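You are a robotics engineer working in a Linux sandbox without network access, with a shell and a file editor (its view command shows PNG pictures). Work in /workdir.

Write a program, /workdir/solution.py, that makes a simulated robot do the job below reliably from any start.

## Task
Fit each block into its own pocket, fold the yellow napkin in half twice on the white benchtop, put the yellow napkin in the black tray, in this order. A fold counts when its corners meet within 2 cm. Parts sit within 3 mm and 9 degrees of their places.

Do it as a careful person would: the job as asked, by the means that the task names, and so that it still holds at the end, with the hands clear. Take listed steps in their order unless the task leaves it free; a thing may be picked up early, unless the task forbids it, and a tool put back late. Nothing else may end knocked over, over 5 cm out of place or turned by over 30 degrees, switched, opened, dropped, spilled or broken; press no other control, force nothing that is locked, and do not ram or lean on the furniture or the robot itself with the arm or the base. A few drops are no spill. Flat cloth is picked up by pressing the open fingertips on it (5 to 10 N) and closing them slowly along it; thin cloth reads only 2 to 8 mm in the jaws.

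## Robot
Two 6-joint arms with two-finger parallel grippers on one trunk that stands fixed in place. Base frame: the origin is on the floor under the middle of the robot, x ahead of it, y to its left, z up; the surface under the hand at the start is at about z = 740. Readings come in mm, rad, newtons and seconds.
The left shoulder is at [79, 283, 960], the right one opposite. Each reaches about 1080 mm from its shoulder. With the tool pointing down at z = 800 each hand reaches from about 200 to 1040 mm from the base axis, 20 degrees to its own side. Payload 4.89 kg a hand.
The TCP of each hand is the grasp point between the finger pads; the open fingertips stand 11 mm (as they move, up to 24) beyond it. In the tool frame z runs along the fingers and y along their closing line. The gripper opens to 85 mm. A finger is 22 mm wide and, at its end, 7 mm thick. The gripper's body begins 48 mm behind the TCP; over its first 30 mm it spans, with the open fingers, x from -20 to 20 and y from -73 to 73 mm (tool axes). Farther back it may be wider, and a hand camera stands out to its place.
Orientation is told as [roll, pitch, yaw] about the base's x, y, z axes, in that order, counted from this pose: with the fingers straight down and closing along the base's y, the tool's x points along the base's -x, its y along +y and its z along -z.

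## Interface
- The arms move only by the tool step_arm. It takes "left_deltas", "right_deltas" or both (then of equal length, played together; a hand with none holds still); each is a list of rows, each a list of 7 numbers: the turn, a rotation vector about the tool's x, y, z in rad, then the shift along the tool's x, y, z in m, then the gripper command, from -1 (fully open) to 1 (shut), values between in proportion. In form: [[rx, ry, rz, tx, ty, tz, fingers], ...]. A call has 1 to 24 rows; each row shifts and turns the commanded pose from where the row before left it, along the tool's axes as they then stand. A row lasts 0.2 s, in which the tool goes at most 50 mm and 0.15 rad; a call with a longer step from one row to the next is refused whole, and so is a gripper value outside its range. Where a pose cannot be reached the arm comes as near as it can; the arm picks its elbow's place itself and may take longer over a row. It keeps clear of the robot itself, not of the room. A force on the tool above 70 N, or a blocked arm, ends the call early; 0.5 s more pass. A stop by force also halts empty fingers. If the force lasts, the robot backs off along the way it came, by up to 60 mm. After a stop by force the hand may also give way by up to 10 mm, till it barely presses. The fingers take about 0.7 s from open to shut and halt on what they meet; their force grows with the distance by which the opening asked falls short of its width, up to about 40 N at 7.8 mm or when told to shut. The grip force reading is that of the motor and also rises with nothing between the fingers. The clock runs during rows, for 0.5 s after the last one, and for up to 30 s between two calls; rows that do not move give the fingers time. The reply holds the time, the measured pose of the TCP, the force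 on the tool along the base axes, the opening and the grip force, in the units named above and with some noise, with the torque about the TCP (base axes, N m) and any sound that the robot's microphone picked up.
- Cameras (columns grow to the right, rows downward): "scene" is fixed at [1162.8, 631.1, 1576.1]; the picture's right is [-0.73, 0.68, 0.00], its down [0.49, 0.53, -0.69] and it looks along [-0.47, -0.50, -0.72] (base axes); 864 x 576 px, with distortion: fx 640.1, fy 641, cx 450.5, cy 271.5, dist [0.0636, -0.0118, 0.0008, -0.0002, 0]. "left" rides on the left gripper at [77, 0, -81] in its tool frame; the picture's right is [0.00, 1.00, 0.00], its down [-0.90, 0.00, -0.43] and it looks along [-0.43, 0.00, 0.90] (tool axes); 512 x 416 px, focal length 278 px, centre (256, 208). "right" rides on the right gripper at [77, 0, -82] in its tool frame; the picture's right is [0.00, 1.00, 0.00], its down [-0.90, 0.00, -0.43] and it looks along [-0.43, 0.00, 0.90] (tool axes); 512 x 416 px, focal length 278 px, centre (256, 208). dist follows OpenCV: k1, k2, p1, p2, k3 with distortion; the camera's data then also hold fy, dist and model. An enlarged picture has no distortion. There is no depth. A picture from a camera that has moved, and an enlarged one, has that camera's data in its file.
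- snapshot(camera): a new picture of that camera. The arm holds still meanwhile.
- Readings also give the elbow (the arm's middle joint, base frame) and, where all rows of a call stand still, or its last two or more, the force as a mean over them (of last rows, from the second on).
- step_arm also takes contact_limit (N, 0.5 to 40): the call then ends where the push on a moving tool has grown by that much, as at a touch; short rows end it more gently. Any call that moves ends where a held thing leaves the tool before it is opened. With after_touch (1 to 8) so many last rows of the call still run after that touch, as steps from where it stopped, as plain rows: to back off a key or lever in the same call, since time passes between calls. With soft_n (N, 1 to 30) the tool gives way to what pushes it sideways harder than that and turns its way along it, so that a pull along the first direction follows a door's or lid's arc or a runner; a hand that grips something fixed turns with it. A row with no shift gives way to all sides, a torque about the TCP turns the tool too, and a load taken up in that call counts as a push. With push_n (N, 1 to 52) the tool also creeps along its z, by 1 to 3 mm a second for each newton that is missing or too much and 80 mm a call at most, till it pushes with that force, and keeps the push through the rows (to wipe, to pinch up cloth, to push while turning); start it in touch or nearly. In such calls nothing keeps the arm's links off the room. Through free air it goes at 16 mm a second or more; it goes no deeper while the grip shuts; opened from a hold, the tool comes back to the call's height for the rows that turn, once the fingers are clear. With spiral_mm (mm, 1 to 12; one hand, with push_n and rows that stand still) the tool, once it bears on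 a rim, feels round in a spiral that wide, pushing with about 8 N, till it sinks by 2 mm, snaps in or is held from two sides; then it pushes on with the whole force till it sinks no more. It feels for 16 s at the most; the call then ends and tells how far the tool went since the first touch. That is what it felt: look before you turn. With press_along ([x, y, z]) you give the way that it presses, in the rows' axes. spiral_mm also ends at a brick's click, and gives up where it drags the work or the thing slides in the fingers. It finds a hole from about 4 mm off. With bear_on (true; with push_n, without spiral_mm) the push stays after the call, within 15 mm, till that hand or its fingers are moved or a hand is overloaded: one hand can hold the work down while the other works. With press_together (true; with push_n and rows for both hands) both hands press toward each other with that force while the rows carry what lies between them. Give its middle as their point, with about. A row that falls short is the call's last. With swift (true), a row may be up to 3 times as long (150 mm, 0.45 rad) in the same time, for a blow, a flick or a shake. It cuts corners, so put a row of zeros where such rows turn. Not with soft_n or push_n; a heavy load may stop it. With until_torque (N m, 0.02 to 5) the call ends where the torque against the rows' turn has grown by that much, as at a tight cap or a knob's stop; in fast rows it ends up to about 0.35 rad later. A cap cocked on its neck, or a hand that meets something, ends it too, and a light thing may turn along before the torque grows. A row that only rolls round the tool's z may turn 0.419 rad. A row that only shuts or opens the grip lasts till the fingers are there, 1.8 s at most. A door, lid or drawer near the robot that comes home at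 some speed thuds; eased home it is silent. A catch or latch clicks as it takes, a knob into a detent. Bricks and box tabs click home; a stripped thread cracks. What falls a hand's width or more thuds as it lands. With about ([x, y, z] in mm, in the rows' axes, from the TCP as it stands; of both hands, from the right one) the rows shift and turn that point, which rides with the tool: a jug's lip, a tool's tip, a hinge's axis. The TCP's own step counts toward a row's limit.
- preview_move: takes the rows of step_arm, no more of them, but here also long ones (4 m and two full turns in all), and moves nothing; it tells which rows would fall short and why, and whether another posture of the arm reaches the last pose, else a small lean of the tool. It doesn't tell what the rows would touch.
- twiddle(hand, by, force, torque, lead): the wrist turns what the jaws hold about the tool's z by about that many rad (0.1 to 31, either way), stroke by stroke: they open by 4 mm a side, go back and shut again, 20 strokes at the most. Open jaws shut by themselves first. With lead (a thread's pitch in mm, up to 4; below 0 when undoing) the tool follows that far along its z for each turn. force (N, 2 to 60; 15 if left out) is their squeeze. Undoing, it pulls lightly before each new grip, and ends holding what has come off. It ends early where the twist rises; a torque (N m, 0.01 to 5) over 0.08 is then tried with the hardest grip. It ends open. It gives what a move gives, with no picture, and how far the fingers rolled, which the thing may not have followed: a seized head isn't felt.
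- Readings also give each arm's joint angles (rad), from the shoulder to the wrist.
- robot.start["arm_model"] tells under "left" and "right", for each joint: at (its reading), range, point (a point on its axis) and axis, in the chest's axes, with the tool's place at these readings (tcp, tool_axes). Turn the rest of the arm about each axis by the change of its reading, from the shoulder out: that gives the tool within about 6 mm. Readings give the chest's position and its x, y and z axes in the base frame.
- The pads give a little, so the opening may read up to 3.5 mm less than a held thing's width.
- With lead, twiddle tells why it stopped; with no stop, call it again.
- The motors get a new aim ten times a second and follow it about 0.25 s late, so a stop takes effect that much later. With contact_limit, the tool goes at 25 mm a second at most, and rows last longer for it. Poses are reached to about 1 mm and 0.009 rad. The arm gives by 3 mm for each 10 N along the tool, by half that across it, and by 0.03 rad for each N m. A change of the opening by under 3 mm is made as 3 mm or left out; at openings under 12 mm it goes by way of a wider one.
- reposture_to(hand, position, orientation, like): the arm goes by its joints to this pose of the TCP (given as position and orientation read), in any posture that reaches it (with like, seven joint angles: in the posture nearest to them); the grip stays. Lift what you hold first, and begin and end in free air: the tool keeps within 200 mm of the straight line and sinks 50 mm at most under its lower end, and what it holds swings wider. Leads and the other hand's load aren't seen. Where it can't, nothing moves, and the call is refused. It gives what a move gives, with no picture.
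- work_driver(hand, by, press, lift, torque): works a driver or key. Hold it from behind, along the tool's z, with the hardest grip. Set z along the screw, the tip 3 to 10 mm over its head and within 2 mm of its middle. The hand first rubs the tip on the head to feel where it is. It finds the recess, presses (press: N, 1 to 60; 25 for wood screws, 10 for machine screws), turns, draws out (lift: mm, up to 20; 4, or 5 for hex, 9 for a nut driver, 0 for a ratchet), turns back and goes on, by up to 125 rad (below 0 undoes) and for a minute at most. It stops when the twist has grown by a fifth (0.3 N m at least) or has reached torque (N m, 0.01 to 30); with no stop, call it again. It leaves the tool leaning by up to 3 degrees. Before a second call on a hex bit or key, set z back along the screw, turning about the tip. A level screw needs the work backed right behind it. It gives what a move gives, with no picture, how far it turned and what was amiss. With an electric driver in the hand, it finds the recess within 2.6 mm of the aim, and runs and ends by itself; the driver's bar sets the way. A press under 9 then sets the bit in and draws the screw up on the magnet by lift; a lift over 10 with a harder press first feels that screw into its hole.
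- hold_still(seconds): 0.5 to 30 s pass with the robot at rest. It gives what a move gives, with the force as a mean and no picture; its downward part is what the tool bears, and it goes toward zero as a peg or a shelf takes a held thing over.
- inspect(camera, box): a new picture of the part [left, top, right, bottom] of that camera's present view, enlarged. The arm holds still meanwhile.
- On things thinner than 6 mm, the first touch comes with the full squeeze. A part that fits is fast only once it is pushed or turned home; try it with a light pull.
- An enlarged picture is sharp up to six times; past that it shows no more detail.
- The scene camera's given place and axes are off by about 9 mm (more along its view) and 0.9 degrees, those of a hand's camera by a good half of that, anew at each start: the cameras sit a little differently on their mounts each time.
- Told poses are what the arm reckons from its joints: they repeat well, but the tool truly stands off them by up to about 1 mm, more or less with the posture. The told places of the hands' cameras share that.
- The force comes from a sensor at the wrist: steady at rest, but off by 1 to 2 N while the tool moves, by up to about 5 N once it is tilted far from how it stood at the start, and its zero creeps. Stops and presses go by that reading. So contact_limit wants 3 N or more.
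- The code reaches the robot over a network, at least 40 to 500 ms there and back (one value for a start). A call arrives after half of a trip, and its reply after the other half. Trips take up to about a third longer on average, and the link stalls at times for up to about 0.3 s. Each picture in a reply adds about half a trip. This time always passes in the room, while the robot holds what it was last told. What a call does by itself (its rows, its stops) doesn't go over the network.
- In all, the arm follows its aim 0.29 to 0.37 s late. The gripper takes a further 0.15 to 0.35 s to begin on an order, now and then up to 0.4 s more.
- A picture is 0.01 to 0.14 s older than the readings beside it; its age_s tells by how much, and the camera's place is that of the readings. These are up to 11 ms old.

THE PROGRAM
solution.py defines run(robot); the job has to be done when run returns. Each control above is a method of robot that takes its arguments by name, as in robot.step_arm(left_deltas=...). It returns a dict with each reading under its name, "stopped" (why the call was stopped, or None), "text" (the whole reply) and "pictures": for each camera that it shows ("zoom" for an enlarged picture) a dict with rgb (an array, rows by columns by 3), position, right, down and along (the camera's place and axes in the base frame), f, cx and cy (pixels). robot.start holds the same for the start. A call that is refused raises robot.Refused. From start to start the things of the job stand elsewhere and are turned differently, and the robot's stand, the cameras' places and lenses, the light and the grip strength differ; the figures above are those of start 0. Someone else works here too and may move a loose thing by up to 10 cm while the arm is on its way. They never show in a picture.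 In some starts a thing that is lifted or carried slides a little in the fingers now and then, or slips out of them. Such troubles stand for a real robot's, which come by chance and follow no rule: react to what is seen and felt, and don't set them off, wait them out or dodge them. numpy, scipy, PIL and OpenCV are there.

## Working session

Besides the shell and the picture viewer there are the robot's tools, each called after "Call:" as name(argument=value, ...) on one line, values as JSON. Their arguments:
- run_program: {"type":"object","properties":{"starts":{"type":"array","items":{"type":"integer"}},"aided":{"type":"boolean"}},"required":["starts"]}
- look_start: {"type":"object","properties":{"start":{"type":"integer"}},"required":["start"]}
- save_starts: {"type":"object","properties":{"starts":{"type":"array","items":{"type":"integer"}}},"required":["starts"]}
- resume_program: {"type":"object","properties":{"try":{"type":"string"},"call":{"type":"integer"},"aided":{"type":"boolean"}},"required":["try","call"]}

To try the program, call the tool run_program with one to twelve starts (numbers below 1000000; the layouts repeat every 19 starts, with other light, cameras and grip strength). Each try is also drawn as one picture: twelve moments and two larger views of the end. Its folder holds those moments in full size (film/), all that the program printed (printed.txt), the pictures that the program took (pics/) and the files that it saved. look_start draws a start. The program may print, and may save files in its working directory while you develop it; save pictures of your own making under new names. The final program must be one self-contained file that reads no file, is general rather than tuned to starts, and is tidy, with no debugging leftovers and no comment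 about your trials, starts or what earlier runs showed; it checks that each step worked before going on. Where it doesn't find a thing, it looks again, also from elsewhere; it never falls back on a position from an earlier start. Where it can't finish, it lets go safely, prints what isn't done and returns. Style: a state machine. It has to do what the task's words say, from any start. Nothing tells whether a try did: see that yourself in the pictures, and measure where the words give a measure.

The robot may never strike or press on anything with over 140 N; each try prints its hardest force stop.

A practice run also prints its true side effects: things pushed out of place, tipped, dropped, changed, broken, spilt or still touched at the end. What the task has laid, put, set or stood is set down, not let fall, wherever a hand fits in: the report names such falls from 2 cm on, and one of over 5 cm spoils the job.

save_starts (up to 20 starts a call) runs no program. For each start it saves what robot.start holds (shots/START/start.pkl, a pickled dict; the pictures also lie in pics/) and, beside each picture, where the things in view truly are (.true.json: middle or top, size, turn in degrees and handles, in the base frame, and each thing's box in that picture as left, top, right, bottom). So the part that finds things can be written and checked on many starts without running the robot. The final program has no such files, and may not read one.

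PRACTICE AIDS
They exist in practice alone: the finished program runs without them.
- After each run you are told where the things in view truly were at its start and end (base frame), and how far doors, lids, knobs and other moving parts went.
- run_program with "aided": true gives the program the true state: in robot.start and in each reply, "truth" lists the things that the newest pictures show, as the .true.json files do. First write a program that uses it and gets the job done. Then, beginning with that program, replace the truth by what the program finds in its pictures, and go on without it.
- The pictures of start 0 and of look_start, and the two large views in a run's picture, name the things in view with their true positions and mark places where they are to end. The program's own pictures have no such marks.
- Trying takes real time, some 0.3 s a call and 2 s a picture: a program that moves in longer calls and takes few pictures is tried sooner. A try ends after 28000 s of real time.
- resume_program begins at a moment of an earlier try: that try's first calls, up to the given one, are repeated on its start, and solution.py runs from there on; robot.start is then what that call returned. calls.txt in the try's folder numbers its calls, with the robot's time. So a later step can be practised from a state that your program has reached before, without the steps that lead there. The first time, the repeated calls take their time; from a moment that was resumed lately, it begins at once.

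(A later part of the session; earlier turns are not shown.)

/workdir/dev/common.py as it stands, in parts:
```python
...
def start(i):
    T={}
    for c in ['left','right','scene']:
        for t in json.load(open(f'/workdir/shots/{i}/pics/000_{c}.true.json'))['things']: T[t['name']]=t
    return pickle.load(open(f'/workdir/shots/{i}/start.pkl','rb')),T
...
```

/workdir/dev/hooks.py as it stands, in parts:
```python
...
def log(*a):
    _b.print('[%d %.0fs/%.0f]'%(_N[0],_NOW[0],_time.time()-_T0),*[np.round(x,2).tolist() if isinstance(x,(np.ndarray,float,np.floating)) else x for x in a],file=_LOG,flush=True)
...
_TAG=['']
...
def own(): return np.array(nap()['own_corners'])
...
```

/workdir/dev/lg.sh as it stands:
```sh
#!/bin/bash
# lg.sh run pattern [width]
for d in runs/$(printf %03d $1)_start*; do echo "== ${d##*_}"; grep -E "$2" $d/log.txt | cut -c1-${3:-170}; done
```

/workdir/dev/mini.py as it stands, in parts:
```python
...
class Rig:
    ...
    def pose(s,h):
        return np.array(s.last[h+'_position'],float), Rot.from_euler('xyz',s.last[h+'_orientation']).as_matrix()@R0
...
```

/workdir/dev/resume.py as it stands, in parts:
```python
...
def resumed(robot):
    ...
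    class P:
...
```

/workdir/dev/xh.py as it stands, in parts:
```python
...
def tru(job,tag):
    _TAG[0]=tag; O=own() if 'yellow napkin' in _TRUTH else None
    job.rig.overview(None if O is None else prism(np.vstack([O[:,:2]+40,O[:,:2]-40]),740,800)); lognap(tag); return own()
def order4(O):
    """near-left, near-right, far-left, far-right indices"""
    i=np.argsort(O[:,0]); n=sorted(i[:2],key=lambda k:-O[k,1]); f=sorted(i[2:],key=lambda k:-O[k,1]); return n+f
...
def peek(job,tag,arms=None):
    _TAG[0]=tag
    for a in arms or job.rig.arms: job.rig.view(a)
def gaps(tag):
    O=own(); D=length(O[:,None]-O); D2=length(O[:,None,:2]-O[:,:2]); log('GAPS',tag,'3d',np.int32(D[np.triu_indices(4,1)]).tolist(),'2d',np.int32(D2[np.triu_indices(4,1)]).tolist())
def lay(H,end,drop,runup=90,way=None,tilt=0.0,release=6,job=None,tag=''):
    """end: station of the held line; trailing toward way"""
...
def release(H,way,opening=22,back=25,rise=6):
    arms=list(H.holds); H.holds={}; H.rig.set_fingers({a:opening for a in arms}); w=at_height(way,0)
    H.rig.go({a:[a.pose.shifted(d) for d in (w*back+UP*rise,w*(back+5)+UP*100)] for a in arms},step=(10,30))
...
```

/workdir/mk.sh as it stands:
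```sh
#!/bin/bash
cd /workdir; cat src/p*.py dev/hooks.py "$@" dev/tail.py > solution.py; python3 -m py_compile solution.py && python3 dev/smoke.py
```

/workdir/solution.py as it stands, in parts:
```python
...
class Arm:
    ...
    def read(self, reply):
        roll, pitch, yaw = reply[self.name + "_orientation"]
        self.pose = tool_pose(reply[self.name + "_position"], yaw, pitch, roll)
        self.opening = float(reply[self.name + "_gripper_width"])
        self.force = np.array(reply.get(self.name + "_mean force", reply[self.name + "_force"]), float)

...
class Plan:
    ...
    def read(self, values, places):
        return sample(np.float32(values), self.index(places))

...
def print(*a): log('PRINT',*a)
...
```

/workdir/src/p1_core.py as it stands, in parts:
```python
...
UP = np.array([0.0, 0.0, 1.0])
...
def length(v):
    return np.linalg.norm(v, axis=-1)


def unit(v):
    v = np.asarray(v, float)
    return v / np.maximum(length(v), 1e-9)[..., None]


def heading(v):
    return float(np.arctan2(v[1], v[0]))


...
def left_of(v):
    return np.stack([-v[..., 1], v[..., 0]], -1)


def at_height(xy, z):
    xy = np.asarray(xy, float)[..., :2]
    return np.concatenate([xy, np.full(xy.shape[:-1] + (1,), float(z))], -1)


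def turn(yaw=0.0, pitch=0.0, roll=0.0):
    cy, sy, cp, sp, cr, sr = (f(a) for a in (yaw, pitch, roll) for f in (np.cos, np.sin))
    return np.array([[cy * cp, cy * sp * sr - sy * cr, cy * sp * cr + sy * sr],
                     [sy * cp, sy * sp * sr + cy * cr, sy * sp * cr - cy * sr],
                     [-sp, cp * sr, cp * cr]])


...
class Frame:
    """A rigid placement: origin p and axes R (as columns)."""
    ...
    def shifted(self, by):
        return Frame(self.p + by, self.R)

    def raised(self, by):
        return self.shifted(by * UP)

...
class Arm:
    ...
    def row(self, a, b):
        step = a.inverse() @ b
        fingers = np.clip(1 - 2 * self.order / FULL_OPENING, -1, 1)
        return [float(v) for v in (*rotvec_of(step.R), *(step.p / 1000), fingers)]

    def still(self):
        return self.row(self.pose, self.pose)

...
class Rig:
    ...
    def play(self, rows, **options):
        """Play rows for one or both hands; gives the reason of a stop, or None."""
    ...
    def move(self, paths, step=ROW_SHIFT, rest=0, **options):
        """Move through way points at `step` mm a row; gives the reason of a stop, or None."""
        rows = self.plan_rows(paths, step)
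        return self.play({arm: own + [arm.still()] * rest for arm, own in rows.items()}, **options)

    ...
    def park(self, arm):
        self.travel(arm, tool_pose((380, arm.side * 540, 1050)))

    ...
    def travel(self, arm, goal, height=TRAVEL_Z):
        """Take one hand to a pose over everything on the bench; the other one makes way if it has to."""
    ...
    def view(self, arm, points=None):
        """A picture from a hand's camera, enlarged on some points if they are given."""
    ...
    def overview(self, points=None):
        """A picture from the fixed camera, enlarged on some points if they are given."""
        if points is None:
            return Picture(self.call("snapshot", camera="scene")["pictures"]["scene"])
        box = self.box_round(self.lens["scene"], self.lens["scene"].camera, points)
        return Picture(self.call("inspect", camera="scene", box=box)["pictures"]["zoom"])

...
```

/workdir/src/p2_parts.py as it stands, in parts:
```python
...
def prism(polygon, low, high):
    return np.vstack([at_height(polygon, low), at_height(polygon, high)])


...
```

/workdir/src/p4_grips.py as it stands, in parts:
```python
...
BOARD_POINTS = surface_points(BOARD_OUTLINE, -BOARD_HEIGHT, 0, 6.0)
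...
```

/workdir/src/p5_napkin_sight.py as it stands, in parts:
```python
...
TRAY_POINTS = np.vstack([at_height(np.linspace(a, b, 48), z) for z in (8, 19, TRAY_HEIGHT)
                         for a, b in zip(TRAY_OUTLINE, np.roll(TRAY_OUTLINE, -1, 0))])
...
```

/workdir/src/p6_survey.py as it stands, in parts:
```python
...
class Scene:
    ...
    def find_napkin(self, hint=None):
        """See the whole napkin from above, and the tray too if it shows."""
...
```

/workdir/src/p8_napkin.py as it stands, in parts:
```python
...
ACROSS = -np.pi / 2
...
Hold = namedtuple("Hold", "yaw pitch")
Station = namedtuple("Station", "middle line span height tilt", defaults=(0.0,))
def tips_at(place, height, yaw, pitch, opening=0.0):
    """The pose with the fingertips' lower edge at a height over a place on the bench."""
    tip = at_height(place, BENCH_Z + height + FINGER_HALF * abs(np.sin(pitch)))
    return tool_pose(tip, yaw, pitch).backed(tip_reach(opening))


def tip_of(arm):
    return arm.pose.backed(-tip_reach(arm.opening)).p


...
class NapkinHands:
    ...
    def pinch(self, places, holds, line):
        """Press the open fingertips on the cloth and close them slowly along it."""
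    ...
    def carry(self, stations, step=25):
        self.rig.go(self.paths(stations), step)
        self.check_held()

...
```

```bash
cd /workdir
grep -E "NAP|CLOTH" runs/009_start15/log.txt | tail -4; grep -E "NAP|GAPS|PINCH" runs/011_start15/log.txt | cut -c1-200 | head -20; cat runs/011_start15/solution.py 2>/dev/null | tail -22; ls runs/011_start15; python3 - <<'E'
exec(open('dev/common.py').read())
for i in range(19):
    T=start(i)[1]
    print(i,np.int32(T['kit tray']['top'][:2]),round(T['kit tray'].get('yaw',0)),np.int32(T['block board']['centre'][:2]),np.int32(np.mean(T['yellow napkin']['own_corners'],0)[:2]))
E
```

```text
[48 443s/571] NAP  [[597, -92, 765], [852, 6, 743], [912, -316, 741], [600, -333, 758]] open 0.84 top 772.0
[48 443s/571] CLOTH area 0.86 sides [283.0, 274.0, 336.0, 343.0] misfit 16.26 hems [(330, 2), (320, 2), (260, 1), (255, 1)]
[66 494s/679] NAP  [[915, -20, 744], [596, -30, 759], [598, -357, 756], [917, -350, 741]] open 0.97 top 759.0
[66 494s/679] CLOTH area 0.98 sides [322.0, 332.0, 325.0, 327.0] misfit 6.77 hems [(327, 2), (320, 2), (317, 2), (215, 0)]
[1 0s/4] NAP begin [[915, -20, 744], [596, -30, 759], [598, -357, 756], [917, -350, 741]] open 0.97 top 759.0
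[1 0s/4] PINCH ('l', [750.0, -41.0], [0, 0], 'corner at 155') ('r', [752.0, -338.0], [3.14, 0.0], 'corner at 155')
[6 515s/49] PINCHED [2.2, 1.9]
[8 519s/67] NAP a_hang [[888, -15, 767], [872, -19, 768], [871, -352, 764], [876, -344, 764]] open 0.09 top 928.0
[10 522s/82] NAP a_touch [[886, -21, 741], [850, -28, 741], [871, -353, 741], [879, -347, 741]] open 0.31 top 857.0
[12 525s/101] NAP a_low [[797, -15, 746], [783, -36, 741], [799, -352, 741], [799, -348, 742]] open 0.48 top 766.0
[19 529s/121] NAP a_up [[798, -15, 746], [783, -36, 741], [799, -352, 741], [799, -348, 742]] open 0.49 top 752.0
[19 529s/121] GAPS fold1 3d [26, 337, 333, 316, 312, 4] 2d [25, 337, 333, 316, 312, 4]
[25 538s/133] NAP  [[798, -15, 746], [783, -36, 741], [799, -352, 741], [799, -348, 742]] open 0.49 top 752.0
[25 538s/133] PINCH ('l', [735.0, -189.0], [0, 0], 'corner at 161')
[30 552s/170] PINCHED [1.9]
[32 552s/172] NAP b_pinched [[827, -55, 744], [790, -47, 741], [795, -347, 741], [793, -318, 743]] open 0.46 top 774.0
[34 556s/193] NAP b_hang [[776, -46, 767], [787, -22, 741], [659, -186, 741], [730, -71, 767]] open 0.21 top 923.0
[36 559s/208] NAP b_touch [[764, -64, 742], [787, -22, 741], [664, -197, 741], [720, -76, 742]] open 0.25 top 853.0
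[38 562s/224] NAP b_low [[804, -125, 741], [786, -34, 745], [666, -217, 741], [736, -120, 758]] open 0.28 top 796.0
[43 566s/237] NAP b_up [[804, -125, 741], [786, -34, 743], [666, -217, 741], [737, -119, 758]] open 0.28 top 796.0
[43 566s/237] GAPS fold2 3d [92, 165, 69, 218, 99, 122] 2d [92, 165, 67, 218, 98, 121]
[46 571s/242] NAP  [[804, -125, 741], [786, -34, 743], [666, -217, 741], [737, -119, 758]] open 0.28 top 796.0
    ml=P[fl]+165*unit(P[nl]-P[fl]); mr=P[fr]+165*unit(P[nr]-P[fr]); u=unit(mr-ml)
    places={L:ml+16*u,R:mr-16*u}; line=heading(u); span=length(places[L]-places[R])
    H.pinch(places,{L:Hold(0,0),R:Hold(np.pi,0)},line)
    end=Station(np.array([650,-185.]),ACROSS,span,6)
    lay(H,end,146,job=job,tag='a_',tilt=0.5)
    H.holds={}; rig.set_fingers({L:22,R:22})
    rig.go({a:[a.pose.shifted(d) for d in ((-25,0,6),(-30,0,100))] for a in (L,R)},step=(10,30)); peek(job,'a_up'); O=tru(job,'a_up'); gaps('fold1')
    rig.park(R); _TAG[0]='a_look'; c=job.scene.find_napkin(np.array([700,-190]))
    # fold 2, one hand at the middle
    P=O[:,:2]; a=(P[nl]+P[fl])/2; b=(P[nr]+P[fr])/2; u=unit(b-a); inward=-left_of(u)
    place=(a+b)/2+inward*60
    H.pinch({L:place},{L:Hold(0,0)},heading(left_of(u))); peek(job,'b_pinched',[L]); tru(job,'b_pinched')
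    end=Station(place+(0,-70),heading(left_of(u)),0,6)
    lay(H,end,146,job=job,tag='b_',tilt=0.5,release=10)
    H.holds={}; rig.set_fingers({L:26})
    rig.go({a:[a.pose.shifted(d) for d in ((0,-25,6),(0,-30,100))] for a in (L,)},step=(10,30)); peek(job,'b_up',[L]); O=tru(job,'b_up'); gaps('fold2')
    _TAG[0]='b_look'; c=job.scene.find_napkin(np.array([700,-190]))
_run=run
def run(robot):
    try: _run(robot)
    except Exception as e:
        log('CRASH',_tbk.format_exc()); _b.print('CRASH',repr(e)[:80])
calls.txt
film
film.png
k
log.txt
pics
printed.txt
shim.pkl
solution.py
0 [ 770 -335] -90 [870 206] [812 -51]
1 [ 620 -385] -90 [864 245] [736 -38]
2 [ 670 -335] -90 [846 208] [702 -58]
3 [ 670 -485] -90 [728 160] [ 772 -150]
4 [ 620 -335] -90 [885 152] [659 -65]
5 [ 420 -435] -90 [712 170] [ 537 -155]
6 [ 720 -335] -90 [874 238] [833 -21]
7 [ 670 -385] -90 [807 142] [771 -97]
8 [ 470 -485] -90 [607 133] [ 542 -223]
9 [ 620 -335] -90 [846 225] [719 -19]
10 [ 620 -285] -90 [824 242] [617  43]
11 [ 770 -335] -90 [1011  255] [818 -61]
12 [ 670 -485] -90 [888 245] [ 707 -179]
13 [ 570 -335] -90 [714 231] [586 -30]
14 [ 770 -485] -90 [858 168] [ 838 -157]
15 [ 770 -485] -90 [955  77] [ 818 -179]
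16 [ 770 -385] -90 [984 212] [892 -86]
17 [ 670 -435] -90 [875 127] [ 657 -112]
18 [ 670 -435] -90 [813 282] [ 732 -170]
```

```bash
cd /workdir && python3 dev/res.py 9 15 267 LOOK_AT_NAPKIN && cat >> dev/xh.py <<'E'
def iron(H,outward,force=4,to=44,w0=3):
    """touch down, open with the inner finger still"""
    rig=H.rig; arms=list(H.holds); out=at_height(outward,0)
    for group in ([arms] if len({round(h.pitch,2) for h in H.holds.values()})==1 else [[a] for a in arms]):
        rig.move({a:[a.pose.raised(-16)] for a in group},step=5,contact_limit=3)
        rows={a:[] for a in group}; last=w0
        for order in (13,19,25,31,38,44,50,56):
            if order>to: break
            for a in group: a.order=order; rows[a]+=[a.row(a.pose,a.pose.shifted(out*(order-last)/2)),a.still()]
            last=order
        rig.play(rows,push_n=force,press_along=[float(v) for v in -group[0].pose.R[2]])
    H.holds={}
    p={a:[a.pose.raised(z) for z in (20,110)] for a in arms}
    if rig.move(p,step=(10,40)): rig.move({a:q[1:] for a,q in p.items()},step=30)
def zoom(job,tag,arms=None,r=45):
    _TAG[0]=tag
    for a in arms or job.rig.arms:
        t=tip_of(a); y=a.pose.R[:,1]; job.rig.view(a,np.array([t+r*y,t-r*y,t+UP*30,t-UP*30]))
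def corners_view(job,tag,pts=None):
    _TAG[0]=tag; O=own() if pts is None else pts
    job.rig.overview(prism(np.vstack([O[:,:2]+30,O[:,:2]-30]),740,780))
E
cat > dev/x1.py <<'E'
def run(robot):
    job=resumed(robot); H=job.napkin_hands; rig=job.rig; L,R=rig.arms
    O=tru(job,'begin'); nl,nr,fl,fr=order4(O); P=O[:,:2]
    # dress by the near hem, natural
    v=unit(P[nl]-P[fl]); u=unit(P[fr]-P[fl])
    places={L:P[fl]+v*(330-32)+16*u,R:P[fr]+unit(P[nr]-P[fr])*(330-32)-16*u}; line=heading(places[R]-places[L]); span=length(places[L]-places[R])
    H.pinch(places,{L:Hold(np.pi/2*0+0,0),R:Hold(np.pi,0)},line); zoom(job,'d_pinch')
    end=Station(np.array([610,-185.]),ACROSS,span,6)
    lay(H,end,298,runup=90,release=4)
    zoom(job,'d_low'); iron(H,(-1,0)); peek(job,'d_up'); O=tru(job,'d_up'); nl,nr,fl,fr=order4(O); P=O[:,:2]
    # fold 1, near half leads and is longer
    d=10
    ml=P[fl]+(165-d/2)*unit(P[nl]-P[fl]); mr=P[fr]+(165-d/2)*unit(P[nr]-P[fr]); u=unit(mr-ml)
    places={L:ml+16*u,R:mr-16*u}; line=heading(u); span=length(places[L]-places[R])
    H.pinch(places,{L:Hold(0,0),R:Hold(np.pi,0)},line); zoom(job,'a_pinch')
    end=Station(np.array([620,-170.]),ACROSS,span,6)
    lay(H,end,150,job=job,tag='a_',tilt=0.5)
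    release(H,(-1,0)); peek(job,'a_up'); O=tru(job,'a_up'); gaps('fold1')
    rig.park(R); _TAG[0]='a_look'; c=job.scene.find_napkin(np.array([700,-170]))
E
./mk.sh dev/resume.py dev/xh.py dev/x1.py
```

```text
CRASH Trouble('the fingertips came to rest -8 mm over the bench')
h(places,{L:Hold(np.pi/2*0+0,0),R:Hold(np.pi,0)},line); zoom(job,'d_pinch')
    ~~~~~~~^^^^^^^^^^^^^^^^^^^^^^^^^^^^^^^^^^^^^^^^^^^^^^^^^^^^^
  File "/workdir/solution.py", line 2010, in _pi2
    _pi(self,places,holds,line); log('PINCHED',[a.opening for a in holds])
    ~~~^^^^^^^^^^^^^^^^^^^^^^^^
  File "/workdir/solution.py", line 1708, in pinch
    raise Trouble(f"the fingertips came to rest {height:.0f} mm over the bench")
<run_path>.Trouble: the fingertips came to rest -8 mm over the bench
```

Call:
resume_program(try="009_start15", call=267, aided=true)

```text
start 15: the program ran to its end; ended at 565 s after 37 calls; force stops 0; side effects: kit napkin is still touched; picture: runs/020_start15/film.png
truly, at the start (base frame, mm): block board middle [955.0, 77.0, 750.0], turned 40.0 degrees; square block middle [925.0, 253.0, 761.0], turned 166.0 degrees; round block middle [708.0, 32.0, 761.0], turned -103.0 degrees; hexagonal block middle [652.0, -49.0, 761.0], turned -45.0 degrees; triangular block middle [817.0, 362.0, 761.0], turned 133.0 degrees; oblong block middle [677.0, 112.0, 761.0], turned -30.0 degrees; half-round block middle [810.0, 13.0, 761.0], turned -86.0 degrees; pentagonal block middle [741.0, 303.0, 761.0], turned 18.0 degrees; oval block middle [792.0, 108.0, 761.0], turned -159.0 degrees; trapezoid block middle [647.0, 395.0, 761.0], turned -75.0 degrees; yellow napkin middle [818.0, -199.0, 760.0], its own corners [[808.0, -108.0, 741.0], [742.0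, -179.0, 741.0], [819.0, -292.0, 741.0], [905.0, -139.0, 741.0]], 27% lying open; white benchtop top [925.0, -150.0, 740.0], turned -90.0 degrees; kit tray top [770.0, -485.0, 744.0], turned -90.0 degrees; black tray middle [770.0, -485.0, 755.0], turned -90.0 degrees
truly, at the end (base frame, mm): block board middle [955.0, 77.0, 750.0], turned 40.0 degrees; square block middle [877.0, 84.0, 768.0], turned 129.0 degrees; round block middle [919.0, 119.0, 768.0], turned -95.0 degrees; hexagonal block middle [962.0, 155.0, 768.0], turned -21.0 degrees; triangular block middle [910.0, 37.0, 768.0], turned 160.0 degrees; oblong block middle [955.0, 77.0, 768.0], turned 39.0 degrees; half-round block middle [997.0, 114.0, 768.0], turned 40.0 degrees; pentagonal block middle [948.0, 0.0, 768.0], turned -33.0 degrees; oval block middle [990.0, 34.0, 768.0], turned -141.0 degrees; trapezoid block middle [1034.0, 69.0, 768.0], turned 40.0 degrees; yellow napkin middle [697.0, -158.0, 743.0], its own corners [[769.0, 3.0, 748.0], [762.0, 12.0, 751.0], [795.0, -313.0, 741.0], [767.0, -326.0, 741.0]], 51% lying open; white benchtop top [925.0, -150.0, 740.0], turned -90.0 degrees; kit tray top [770.0, -485.0, 744.0], turned -90.0 degrees; black tray middle [770.0, -485.0, 755.0], turned -90.0 degrees
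CRASH Trouble('the right jaws read 0.4 mm, which is not a pinch of cloth')
```

```bash
cd /workdir && dev/lg.sh 20 "NAP|GAPS|PINCH|CRASH" 200; python3 dev/sh.py 4 400 20_15 all x
```

```text
== start15
[1 0s/4] NAP begin [[915, -20, 744], [596, -30, 759], [598, -357, 756], [917, -350, 741]] open 0.97 top 759.0
[1 0s/4] PINCH ('l', [617.0, -45.0], [0.0, 0.0], 'corner at 26') ('r', [619.0, -341.0], [3.14, 0.0], 'corner at 27')
[6 514s/37] PINCHED [3.0, 3.0]
[21 539s/113] NAP d_up [[890, -10, 744], [587, -40, 741], [587, -352, 741], [893, -343, 741]] open 0.94 top 757.0
[21 539s/113] PINCH ('l', [731.0, -42.0], [0, 0], 'corner at 144') ('r', [733.0, -332.0], [3.14, 0.0], 'corner at 147')
[26 554s/146] PINCHED [1.9, 0.7]
[30 558s/160] NAP a_hang [[867, 2, 769], [860, 7, 770], [844, -311, 741], [853, -325, 772]] open 0.09 top 929.0
[32 561s/170] NAP a_touch [[854, -2, 744], [840, 9, 750], [842, -314, 741], [849, -323, 741]] open 0.28 top 859.0
[33 565s/183] CRASH Traceback (most recent call last):
```

View /workdir/v/a.png

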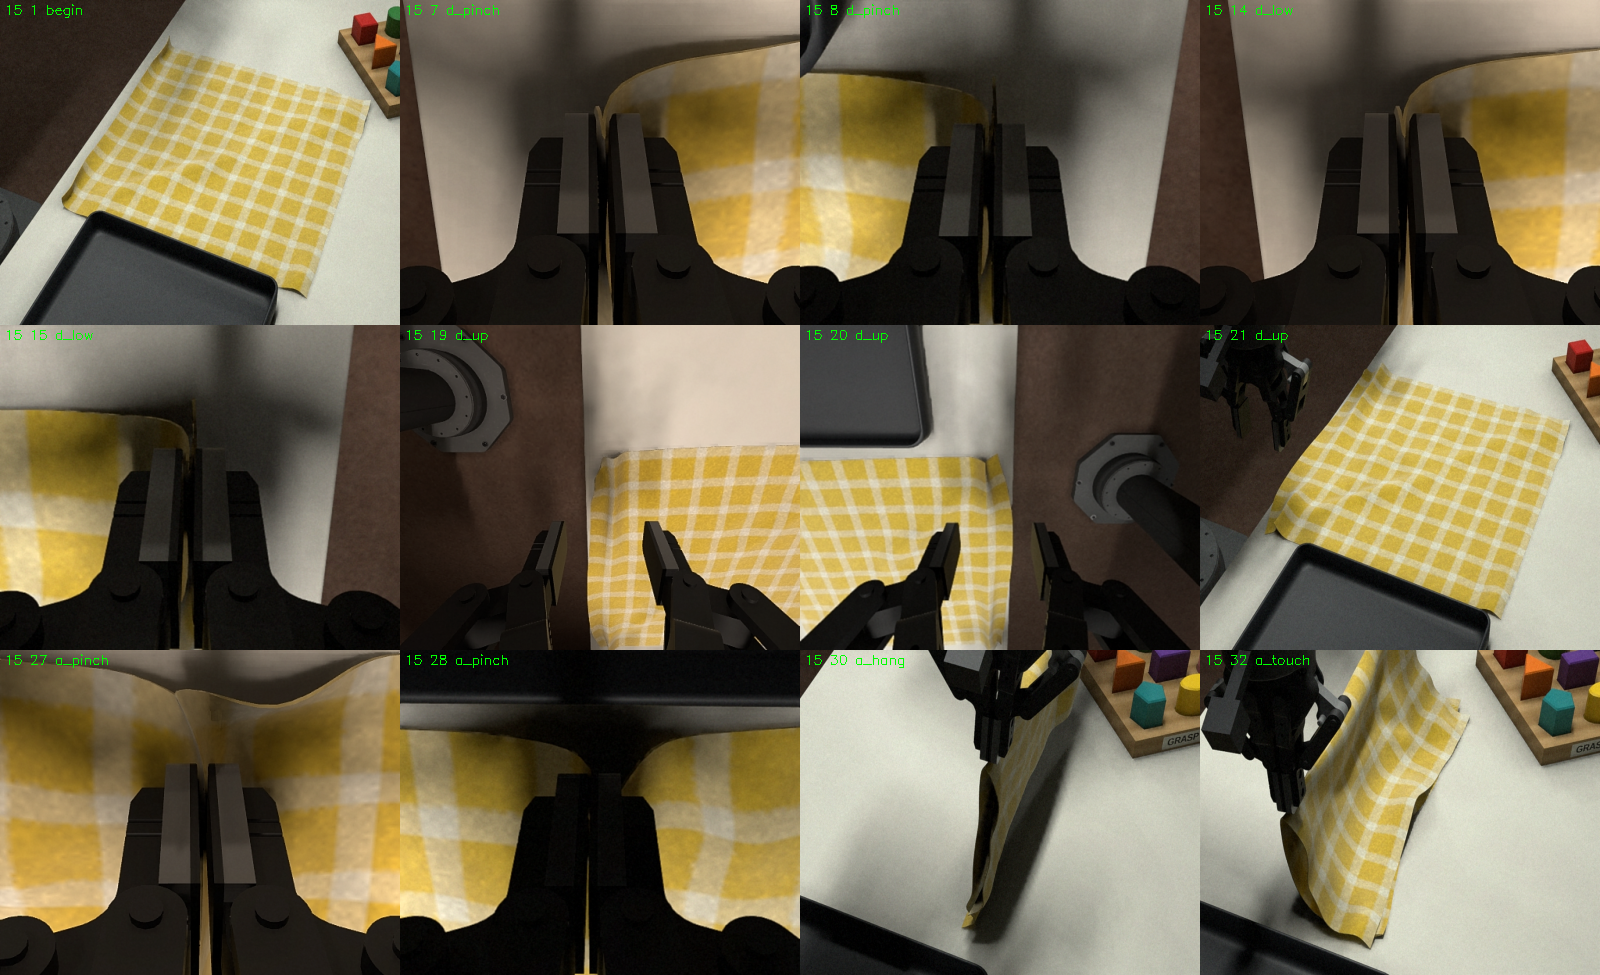

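```bash
cd /workdir && sed -n 1,200p runs/020_start15/log.txt | grep -v " pic " | cut -c1-330 | sed -n 3,34p
```

```text
[1 0s/4] PINCH ('l', [617.0, -45.0], [0.0, 0.0], 'corner at 26') ('r', [619.0, -341.0], [3.14, 0.0], 'corner at 27')
[2 500s/8]   step_arm 14  l p[615.9, -43.8, 832.4] a[-1.567, 0.007, -0.002] f[-0.1, 0.1, 0.0] w38.1 r p[620.3, -341.2, 832.3] a[1.574, -0.002, 0.003] f[-0.2, -0.7, 0.6] w38.1
[3 501s/8]   step_arm 2  l p[617.7, -45.5, 801.3] a[-1.559, -0.002, 0.002] f[-0.1, -0.3, 0.2] w38.1 r p[618.7, -340.8, 801.6] a[1.573, 0.001, -0.009] f[-0.3, -0.7, 0.1] w38.1
[4 504s/13]   step_arm 10 {'contact_limit': 4} l p[617.3, -46.0, 764.0] a[-1.567, -0.0, 0.004] f[-0.4, 0.3, 1.5] w37.7 r p[619.5, -340.5, 764.4] a[1.579, -0.0, -0.002] f[-0.8, -0.7, 2.0] w38.1 stopped in row 10 (left hand): the force on the tool changed by as much as was asked; the commanded pose now lies on the row's line, as f
[5 512s/34]   step_arm 7 {'push_n': 7.0, 'press_along': [-0.0, -0.0, 1.0]} l p[617.2, -46.0, 765.3] a[-1.565, -0.0, 0.002] f[0.4, 0.6, 6.9] w3.0 r p[620.0, -340.7, 765.7] a[1.578, -0.0, 0.0] f[-0.6, -0.4, 7.1] w3.0
[6 514s/37]   step_arm 2  l p[616.6, -45.5, 781.5] a[-1.566, -0.0, -0.001] f[-0.2, -0.6, -0.4] w3.0 r p[618.9, -340.9, 783.1] a[1.58, -0.0, 0.002] f[-0.6, -0.3, -0.3] w3.0
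[6 514s/37] PINCHED [3.0, 3.0]
[9 519s/56]   step_arm 24  l p[771.4, -39.3, 1084.0] a[-1.609, -0.099, 0.339] f[-1.1, 1.3, -0.2] w3.0 r p[775.6, -337.4, 1086.8] a[1.574, 0.005, -0.166] f[-0.4, 0.1, -0.4] w3.0
[10 522s/67]   step_arm 11  l p[981.7, -31.0, 1078.3] a[-1.674, -0.244, 0.818] f[-2.4, 2.6, 1.1] w3.0 r p[989.2, -332.9, 1085.1] a[1.568, 0.019, -0.394] f[0.4, -0.2, 0.1] w3.0
[11 525s/76]   step_arm 9  l p[895.3, -34.9, 1015.0] a[-1.599, -0.134, 0.383] f[-1.6, 2.1, 0.6] w3.0 r p[903.8, -332.2, 1016.9] a[1.567, -0.002, -0.007] f[0.1, -0.6, 0.0] w3.0
[12 531s/93]   step_arm 24  l p[638.4, -36.9, 797.1] a[-1.572, -0.002, -0.005] f[0.0, 0.1, 0.1] w3.0 r p[638.8, -333.1, 797.5] a[1.567, -0.0, 0.001] f[-0.2, -0.5, 0.0] w3.0
[13 532s/96]   step_arm 3  l p[609.0, -37.8, 775.1] a[-1.572, -0.002, -0.003] f[-0.1, -0.3, -0.5] w3.0 r p[608.5, -332.7, 774.8] a[1.567, -0.0, 0.001] f[0.3, 0.0, 0.1] w3.0
[16 534s/101]   step_arm 4 {'contact_limit': 3} l p[608.9, -37.5, 765.6] a[-1.572, -0.0, -0.005] f[-0.1, 0.4, 1.5] w3.0 r p[609.0, -332.5, 765.7] a[1.567, 0.002, 0.001] f[-0.7, -0.8, 2.0] w3.0 stopped in row 4 (left hand): the force on the tool changed by as much as was asked; the commanded pose now lies on the row's line, as fa
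[17 537s/109]   step_arm 12 {'push_n': 4, 'press_along': [-0.0, 0.004999979166692708, 0.9999875000260416]} l p[588.1, -37.4, 763.3] a[-1.573, -0.005, 0.002] f[1.3, 0.6, 2.5] w44.4 r p[588.2, -333.4, 763.6] a[1.574, -0.002, 0.004] f[0.7, -0.8, 2.6] w44.4
[18 539s/111]   step_arm 5  l p[588.6, -37.6, 871.4] a[-1.572, -0.005, -0.002] f[-0.2, 0.2, -0.2] w44.4 r p[588.0, -333.1, 872.2] a[1.574, -0.002, 0.005] f[-0.6, -0.2, -0.3] w44.0
[21 539s/113] NAP d_up [[890, -10, 744], [587, -40, 741], [587, -352, 741], [893, -343, 741]] open 0.94 top 757.0
[21 539s/113] PINCH ('l', [731.0, -42.0], [0, 0], 'corner at 144') ('r', [733.0, -332.0], [3.14, 0.0], 'corner at 147')
[22 542s/115]   step_arm 6  l p[731.3, -41.1, 831.7] a[-1.564, 0.004, -0.005] f[-0.1, 0.0, 0.3] w38.5 r p[733.3, -332.0, 832.0] a[1.575, 0.004, 0.0] f[0.1, -0.1, 0.0] w38.1
[23 543s/116]   step_arm 2  l p[730.7, -42.3, 801.4] a[-1.564, -0.0, 0.005] f[0.0, 0.4, 0.6] w38.5 r p[732.6, -330.8, 801.0] a[1.575, 0.004, -0.002] f[-0.6, -0.3, 0.2] w38.1
[24 546s/119]   step_arm 10 {'contact_limit': 4} l p[730.7, -41.6, 764.0] a[-1.563, -0.003, -0.003] f[-0.3, 0.6, 0.9] w38.5 r p[732.9, -332.2, 764.5] a[1.579, -0.001, 0.0] f[-0.6, -0.5, 1.2] w38.1 stopped in row 10 (left hand): the force on the tool changed by as much as was asked; the commanded pose now lies on the row's line, 
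[25 553s/142]   step_arm 7 {'push_n': 7.0, 'press_along': [-0.0, -0.0, 1.0]} l p[730.9, -41.9, 765.3] a[-1.562, -0.003, -0.002] f[-1.4, 0.5, 7.1] w2.2 r p[733.3, -332.1, 765.7] a[1.579, -0.007, -0.005] f[-1.5, 0.2, 6.9] w0.7
[26 554s/146]   step_arm 2  l p[730.3, -41.3, 781.3] a[-1.562, -0.005, -0.003] f[-0.3, 0.1, -0.5] w1.9 r p[732.6, -332.2, 782.2] a[1.581, -0.009, -0.003] f[0.0, -0.4, -0.3] w0.7
[26 554s/146] PINCHED [1.9, 0.7]
[29 558s/159]   step_arm 15  l p[856.5, -24.4, 938.5] a[-1.573, -0.047, 0.138] f[-1.2, 0.4, -0.3] w1.9 r p[860.2, -313.8, 938.4] a[1.572, 0.006, 0.0] f[-0.6, -0.2, -0.3] w0.7
[30 558s/160] NAP a_hang [[867, 2, 769], [860, 7, 770], [844, -311, 741], [853, -325, 772]] open 0.09 top 929.0
[31 561s/169]   step_arm 10  l p[761.9, -25.0, 868.9] a[-1.573, -0.0, 0.153] f[-0.3, 0.7, -0.4] w1.9 r p[761.9, -314.7, 869.5] a[1.573, -0.007, -0.145] f[0.2, -0.3, 0.6] w0.7
[32 561s/170] NAP a_touch [[854, -2, 744], [840, 9, 750], [842, -314, 741], [849, -323, 741]] open 0.28 top 859.0
[33 565s/183]   step_arm 13  l p[609.3, -24.6, 773.3] a[-1.567, -0.0, 0.503] f[-0.9, 1.6, 0.5] w1.9 r p[608.5, -315.4, 772.5] a[1.569, 0.007, -0.501] f[0.6, -0.4, 0.5] w0.4
[33 565s/183] CRASH Traceback (most recent call last):
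  File "solution.py", line 2174, in run
    try: _run(robot)
         ~~~~^^^^^^^
```

```bash
cd /workdir && tail -3 runs/020_start15/calls.txt | cut -c1-100; cat >> dev/xh.py <<'E'
def sview(job,tag,p,r=60):
    _TAG[0]=tag; p=np.asarray(p,float); job.rig.overview(np.array([p+d for d in ((r,r,0),(-r,-r,0),(r,-r,0),(-r,r,0))]))
def edge_at(c,p,out):
    """outermost outline point on the line through p along out"""
    o=c.outline; m=np.abs((o-p)@left_of(np.asarray(out,float)))<12; q=o[m]; d=(q-p)@out; return p+np.asarray(out)*np.median(d[d>d.max()-15])
def ledge(job,a,place,yaw,pitch,opening=50,force=7,tag='l',lift=50,undo=True,stepw=6.25):
    H=job.napkin_hands; rig=H.rig; pose=tips_at(place,0,yaw,pitch,opening); a.order=opening
    rig.travel(a,pose.raised(30),height=800); rig.move({a:[pose.raised(-8)]},step=5,contact_limit=4); z0=a.pose.p[2]-pose.p[2]
    before=own(); pa=[float(v) for v in -pose.R[2]]; rows=[]; seq=(*np.linspace(opening,13,int(round((opening-13)/stepw))+1),0)
    sview(job,tag,at_height(place,750))
    for o in seq: a.order=o; rows.append(a.still())
    rig.play({a:rows},push_n=force,press_along=pa); w=a.opening; low=a.pose
    sview(job,tag,at_height(place,750)); m=np.int32(own()-before)[:,:2].tolist()
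    st=rig.move({a:[a.pose.raised(lift)]},step=10,rest=2); sview(job,tag,at_height(place,770))
    log('TRIAL',tag,place,'open',opening,'F',force,'pitch',pitch,'z0',z0,'-> jaws',w,a.opening,bool(st),'moved',m)
    if undo:
        rig.move({a:[low.raised(5)]},step=10); rig.move({a:[low.raised(-5)]},step=5,contact_limit=4); rows=[]
        for o in (*seq[-2::-1],opening+5): a.order=o; rows+=[a.row(a.pose,a.pose.raised(-0.35)),a.still()]
        rig.play({a:rows},push_n=6,press_along=pa); up=a.pose.raised(45); rig.move({a:[up]},step=15) and rig.move({a:[up]},step=15)
        sview(job,tag,at_height(place,750)); log('UNDONE',np.int32(own()-before)[:,:2].tolist())
E
cat > dev/x1.py <<'E'
def run(robot):
    job=resumed(robot); H=job.napkin_hands; rig=job.rig; L,R=rig.arms
    H.holds={L:None,R:None}; L.order=R.order=0
    release(H,(-1,0)); O=tru(job,'a_up'); gaps('fold1')
    rig.park(R); _TAG[0]='a_look'; c=job.scene.find_napkin(np.array([700,-170])); rig.park(L)
    for k,(y,op,F) in enumerate(((-250,50,7),(-165,50,7),(-80,50,7))):
        e=edge_at(c,np.array([700.,y]),(1,0)); ledge(job,R,e-(14,0),0,0.3,opening=op,force=F,tag='l%d'%k)
E
./mk.sh dev/resume.py dev/xh.py dev/x1.py >/dev/null
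```

```text
302 561.4 s step_arm
303 561.5 s inspect
304 564.9 s step_arm
```

Call:
resume_program(try="020_start15", call=304, aided=true)

```text
start 15: the program ran to its end; ended at 662 s after 50 calls; force stops 0; side effects: none; picture: runs/021_start15/film.png
truly, at the start (base frame, mm): block board middle [955.0, 77.0, 750.0], turned 40.0 degrees; square block middle [925.0, 253.0, 761.0], turned 166.0 degrees; round block middle [708.0, 32.0, 761.0], turned -103.0 degrees; hexagonal block middle [652.0, -49.0, 761.0], turned -45.0 degrees; triangular block middle [817.0, 362.0, 761.0], turned 133.0 degrees; oblong block middle [677.0, 112.0, 761.0], turned -30.0 degrees; half-round block middle [810.0, 13.0, 761.0], turned -86.0 degrees; pentagonal block middle [741.0, 303.0, 761.0], turned 18.0 degrees; oval block middle [792.0, 108.0, 761.0], turned -159.0 degrees; trapezoid block middle [647.0, 395.0, 761.0], turned -75.0 degrees; yellow napkin middle [818.0, -199.0, 760.0], its own corners [[808.0, -108.0, 741.0], [742.0, -179.0, 741.0], [819.0, -292.0, 741.0], [905.0, -139.0, 741.0]], 27% lying open; white benchtop top [925.0, -150.0, 740.0], turned -90.0 degrees; kit tray top [770.0, -485.0, 744.0], turned -90.0 degrees; black tray middle [770.0, -485.0, 755.0], turned -90.0 degrees
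truly, at the end (base frame, mm): block board middle [955.0, 77.0, 750.0], turned 40.0 degrees; square block middle [877.0, 84.0, 768.0], turned 129.0 degrees; round block middle [919.0, 119.0, 768.0], turned -95.0 degrees; hexagonal block middle [962.0, 155.0, 768.0], turned -21.0 degrees; triangular block middle [910.0, 37.0, 768.0], turned 160.0 degrees; oblong block middle [955.0, 77.0, 768.0], turned 39.0 degrees; half-round block middle [997.0, 114.0, 768.0], turned 40.0 degrees; pentagonal block middle [948.0, 0.0, 768.0], turned -33.0 degrees; oval block middle [990.0, 34.0, 768.0], turned -141.0 degrees; trapezoid block middle [1034.0, 69.0, 768.0], turned 40.0 degrees; yellow napkin middle [721.0, -163.0, 744.0], its own corners [[809.0, -27.0, 744.0], [785.0, -37.0, 741.0], [816.0, -294.0, 744.0], [789.0, -304.0, 742.0]], 45% lying open; white benchtop top [925.0, -150.0, 740.0], turned -90.0 degrees; kit tray top [770.0, -485.0, 744.0], turned -90.0 degrees; black tray middle [770.0, -485.0, 755.0], turned -90.0 degrees
```

```bash
cd /workdir && dev/lg.sh 21 "NAP|GAPS|TRIAL|UNDONE|CRASH" 220; python3 dev/sh.py 4 400 21_15 a_,l0,l1,l2 x
```

```text
== start15
[3 570s/267] NAP a_up [[769, 3, 748], [762, 12, 751], [795, -313, 741], [767, -326, 741]] open 0.52 top 755.0
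[3 570s/267] GAPS fold1 3d [11, 317, 329, 326, 338, 30] 2d [11, 317, 329, 326, 338, 30]
[9 579s/276] NAP  [[769, 3, 748], [762, 12, 751], [795, -313, 741], [767, -326, 741]] open 0.52 top 755.0
[17 602s/325] TRIAL l0 [775.56, -250.0] open 50 F 7 pitch 0.3 z0 2.82 -> jaws 1.9 1.9 False moved [[11, -14], [11, -14], [12, 37], [8, 4]]
[22 613s/364] UNDONE [[11, -14], [11, -13], [12, 14], [6, -5]]
[29 625s/400] TRIAL l1 [768.9, -165.0] open 50 F 7 pitch 0.3 z0 3.12 -> jaws 2.2 2.2 False moved [[17, -25], [18, -22], [5, 5], [14, 21]]
[34 635s/445] UNDONE [[21, -17], [26, -26], [9, 12], [17, 34]]
[41 650s/512] TRIAL l2 [760.55, -80.0] open 50 F 7 pitch 0.3 z0 3.22 -> jaws 3.0 3.0 False moved [[2, -25], [-8, -11], [1, -2], [0, -3]]
[46 662s/559] UNDONE [[10, 0], [-13, -9], [0, -7], [-1, -7]]
```

View /workdir/v/a.png

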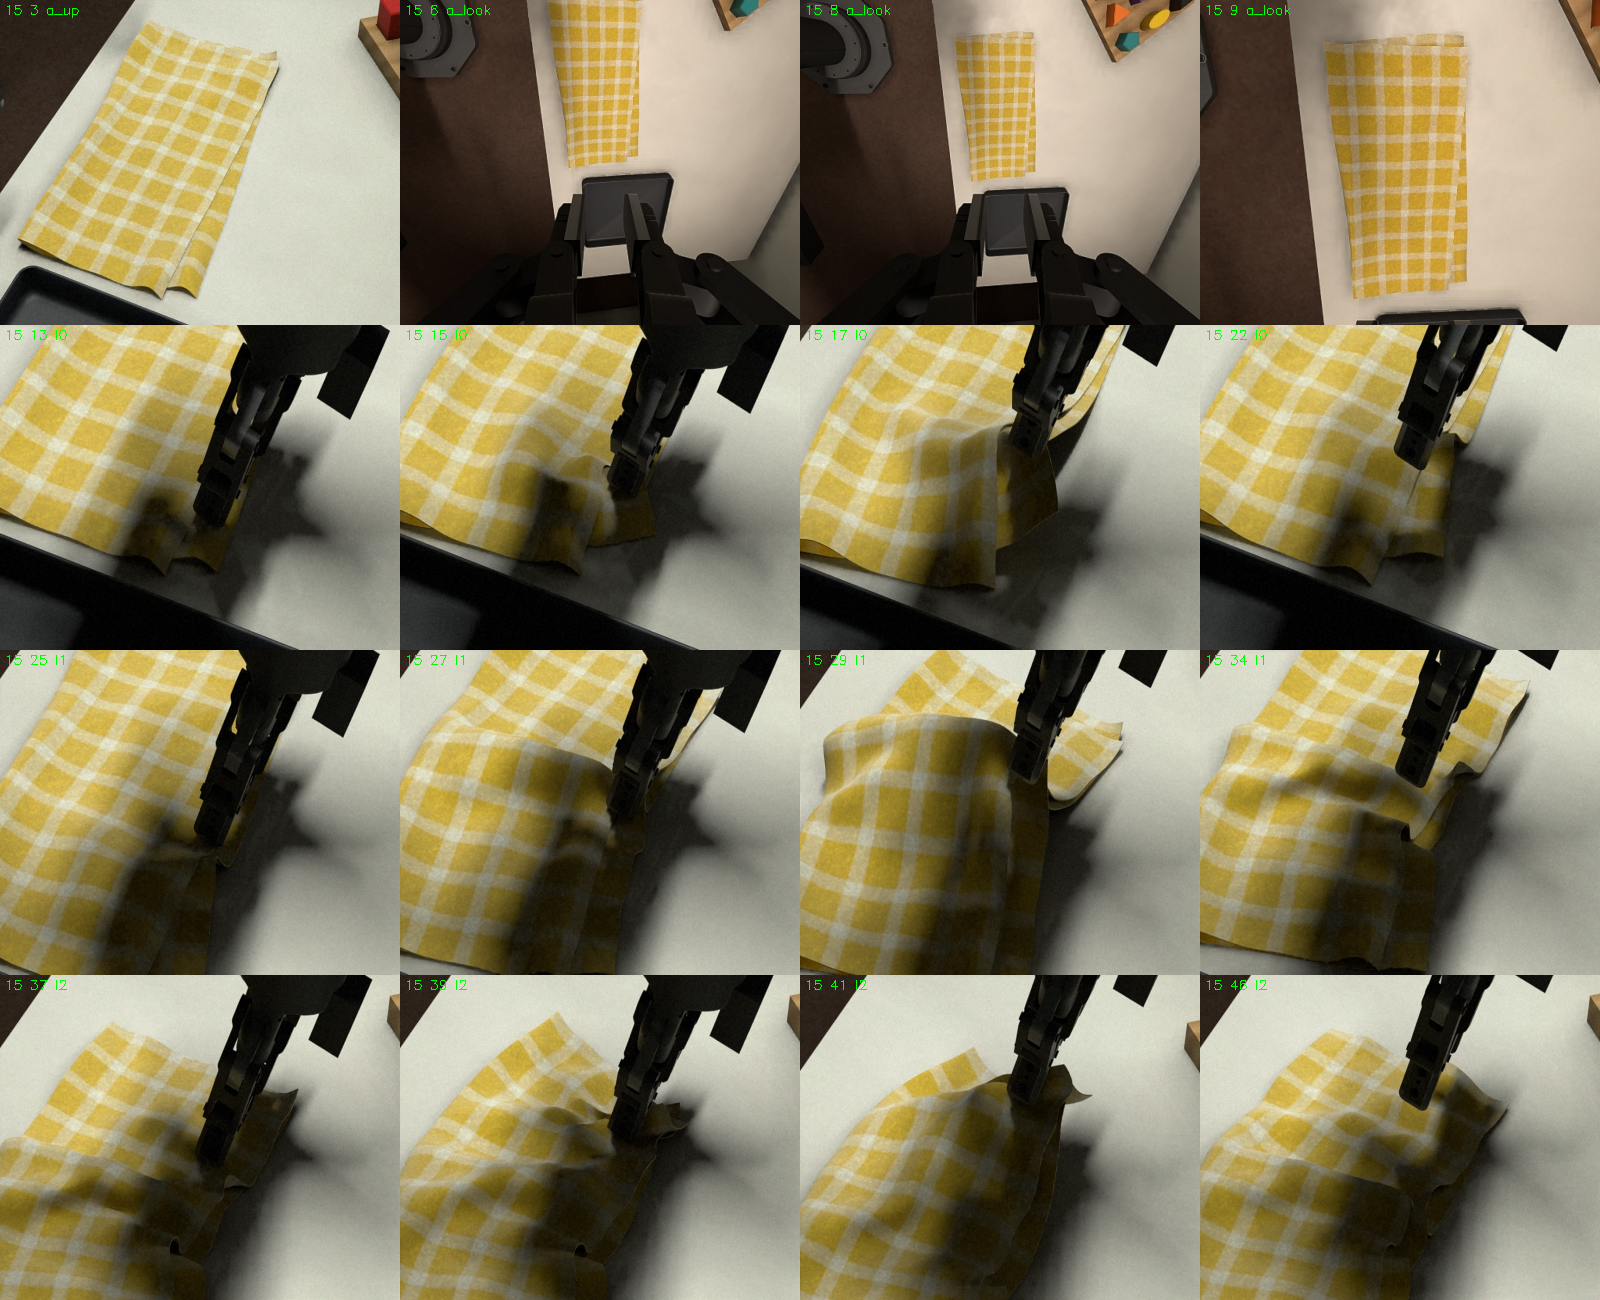

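```bash
cd /workdir
cat dev/common.py; cat > dev/w3.py <<'E'
exec(open('dev/common.py').read())
for i in range(19):
    T=start(i)[1]; b=T['block board']; tr=np.array(T['kit tray']['top'][:2]); front=tr[0]-195
    if i==0: print(T['white benchtop'])
    B=Frame([*b['centre'][:2],760],turn(np.radians(b['yaw']))).carry(BOARD_POINTS)[:,:2]; TP=Frame([*tr,740]).carry(TRAY_POINTS)[:,:2]
    ob=np.vstack([B,TP]); out=[]
    for m in (10,25):
        best=(-99,)
        for y in np.arange(-400,300,2.):
            c=np.array([front+m+165,y]); r=(np.abs(ob-c)-165).max(1).min()
            if r>best[0]: best=(round(r),y)
        out.append(best)
    best=(-99,)
    for yaw in np.radians(np.arange(-30,31,5)):
        R=turn(yaw)[:2,:2]; ext=165*(abs(np.cos(yaw))+abs(np.sin(yaw)))
        for m in (5,30,60,120,200):
          for y in np.arange(-400,300,4.):
            c=np.array([front+m+ext,y]); r=(np.abs((ob-c)@R)-165).max(1).min()
            if r>best[0]: best=(round(r),y,round(np.degrees(yaw)),m)
    print(i,'front',front,'board',np.int32(b['centre'][:2]),round(b['yaw']),out,'rot',best)
E
python3 dev/w3.py
```

```text
import json,pickle,glob,sys,os,time
for _f in sorted(glob.glob('/workdir/src/p*.py')): exec(compile(open(_f).read(),_f,'exec'))
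def start(i):
    T={}
    for c in ['left','right','scene']:
        for t in json.load(open(f'/workdir/shots/{i}/pics/000_{c}.true.json'))['things']: T[t['name']]=t
    return pickle.load(open(f'/workdir/shots/{i}/start.pkl','rb')),T
def tblock(sh,t):
    R=turn(np.radians(t['yaw'])); c=(sh.section.max(0)+sh.section.min(0))/2
    return Frame(np.array(t['centre'])-R@at_height(c,0),R)
def tboard(t): return Frame(at_height(t['centre'],760),turn(np.radians(t['yaw'])))
_S0=start(0)[0]
def kpic(f,fix=None):
    k=pickle.load(open(f,'rb')); d=k['data']; d['rgb']=cv2.imdecode(d['rgb'],1); k['T']={t['name']:t for t in k['truth'] or []}
    if k['camera']=='scene': return Picture(d),k
    arm=Arm(k['camera'],_S0); arm.read(k['reply']); arm.mount=Frame(*k['mount'][arm.name]); arm.fix=fix or Frame(*k['fix'][arm.name])
    p=Picture(d,arm.fix); p.tool=p.told@arm.mount.inverse(); p.hand=arm.hand_mask(p); k['arm']=arm
    return p,k
def sheet(ims,cols,out='/workdir/v/a.png',w=512):
    h=int(w*ims[0].shape[0]/ims[0].shape[1])
    ims=[cv2.resize(np.ascontiguousarray(i[...,::-1]),(w,h),interpolation=cv2.INTER_AREA) for i in ims]
    while len(ims)%cols: ims.append(ims[0]*0)
    cv2.imwrite(out,np.vstack([np.hstack(ims[i:i+cols]) for i in range(0,len(ims),cols)]))
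def text(im,s,y=16): cv2.putText(im,s,(4,y),0,.5,(0,255,0),1); return im
{'name': 'white benchtop', 'top': [925.0, 0.0, 740.0], 'size': [1280.0, 690.0], 'yaw': -90.0}
0 front 575.0 board [870 206] -166 [(-6, np.float64(-56.0)), (-6, np.float64(-56.0))] rot (14, np.float64(-48.0), 30, 200)
1 front 425.0 board [864 245] 150 [(54, np.float64(-44.0)), (51, np.float64(-48.0))] rot (56, np.float64(-44.0), 0, 5)
2 front 475.0 board [846 208] -165 [(-6, np.float64(-54.0)), (-6, np.float64(-54.0))] rot (2, np.float64(-72.0), 30, 200)
3 front 475.0 board [728 160] 175 [(52, np.float64(-148.0)), (52, np.float64(-148.0))] rot (52, np.float64(-136.0), -5, 5)
4 front 425.0 board [885 152] -3 [(33, np.float64(298.0)), (19, np.float64(298.0))] rot (38, np.float64(288.0), 0, 5)
5 front 225.0 board [712 170] 179 [(62, np.float64(-88.0)), (47, np.float64(-102.0))] rot (67, np.float64(-80.0), 0, 5)
6 front 525.0 board [874 238] 153 [(14, np.float64(-36.0)), (10, np.float64(-38.0))] rot (14, np.float64(-36.0), 0, 5)
7 front 475.0 board [807 142] 11 [(-11, np.float64(-110.0)), (-11, np.float64(-110.0))] rot (2, np.float64(-120.0), 30, 200)
8 front 275.0 board [607 133] -93 [(40, np.float64(-160.0)), (40, np.float64(-160.0))] rot (40, np.float64(-152.0), -5, 60)
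9 front 425.0 board [846 225] -21 [(21, np.float64(-26.0)), (19, np.float64(-30.0))] rot (22, np.float64(-28.0), 0, 5)
10 front 425.0 board [824 242] -87 [(-6, np.float64(-6.0)), (-6, np.float64(-6.0))] rot (-6, np.float64(4.0), -5, 30)
11 front 575.0 board [1011  255] -12 [(34, np.float64(-16.0)), (32, np.float64(-18.0))] rot (34, np.float64(4.0), -10, 30)
12 front 475.0 board [888 245] 24 [(84, np.float64(-116.0)), (84, np.float64(-116.0))] rot (86, np.float64(-124.0), -10, 200)
13 front 375.0 board [714 231] 63 [(9, np.float64(-40.0)), (5, np.float64(-42.0))] rot (10, np.float64(-56.0), 30, 200)
14 front 575.0 board [858 168] -88 [(58, np.float64(-142.0)), (58, np.float64(-142.0))] rot (56, np.float64(-140.0), 0, 200)
15 front 575.0 board [955  77] 40 [(10, np.float64(-190.0)), (3, np.float64(-192.0))] rot (12, np.float64(-188.0), 0, 5)
16 front 575.0 board [984 212] -167 [(22, np.float64(-76.0)), (22, np.float64(-76.0))] rot (24, np.float64(-64.0), -5, 5)
17 front 475.0 board [875 127] -98 [(16, np.float64(-132.0)), (16, np.float64(-134.0))] rot (17, np.float64(-144.0), -10, 200)
18 front 475.0 board [813 282] -45 [(74, np.float64(-76.0)), (74, np.float64(-76.0))] rot (74, np.float64(-64.0), -5, 5)
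```

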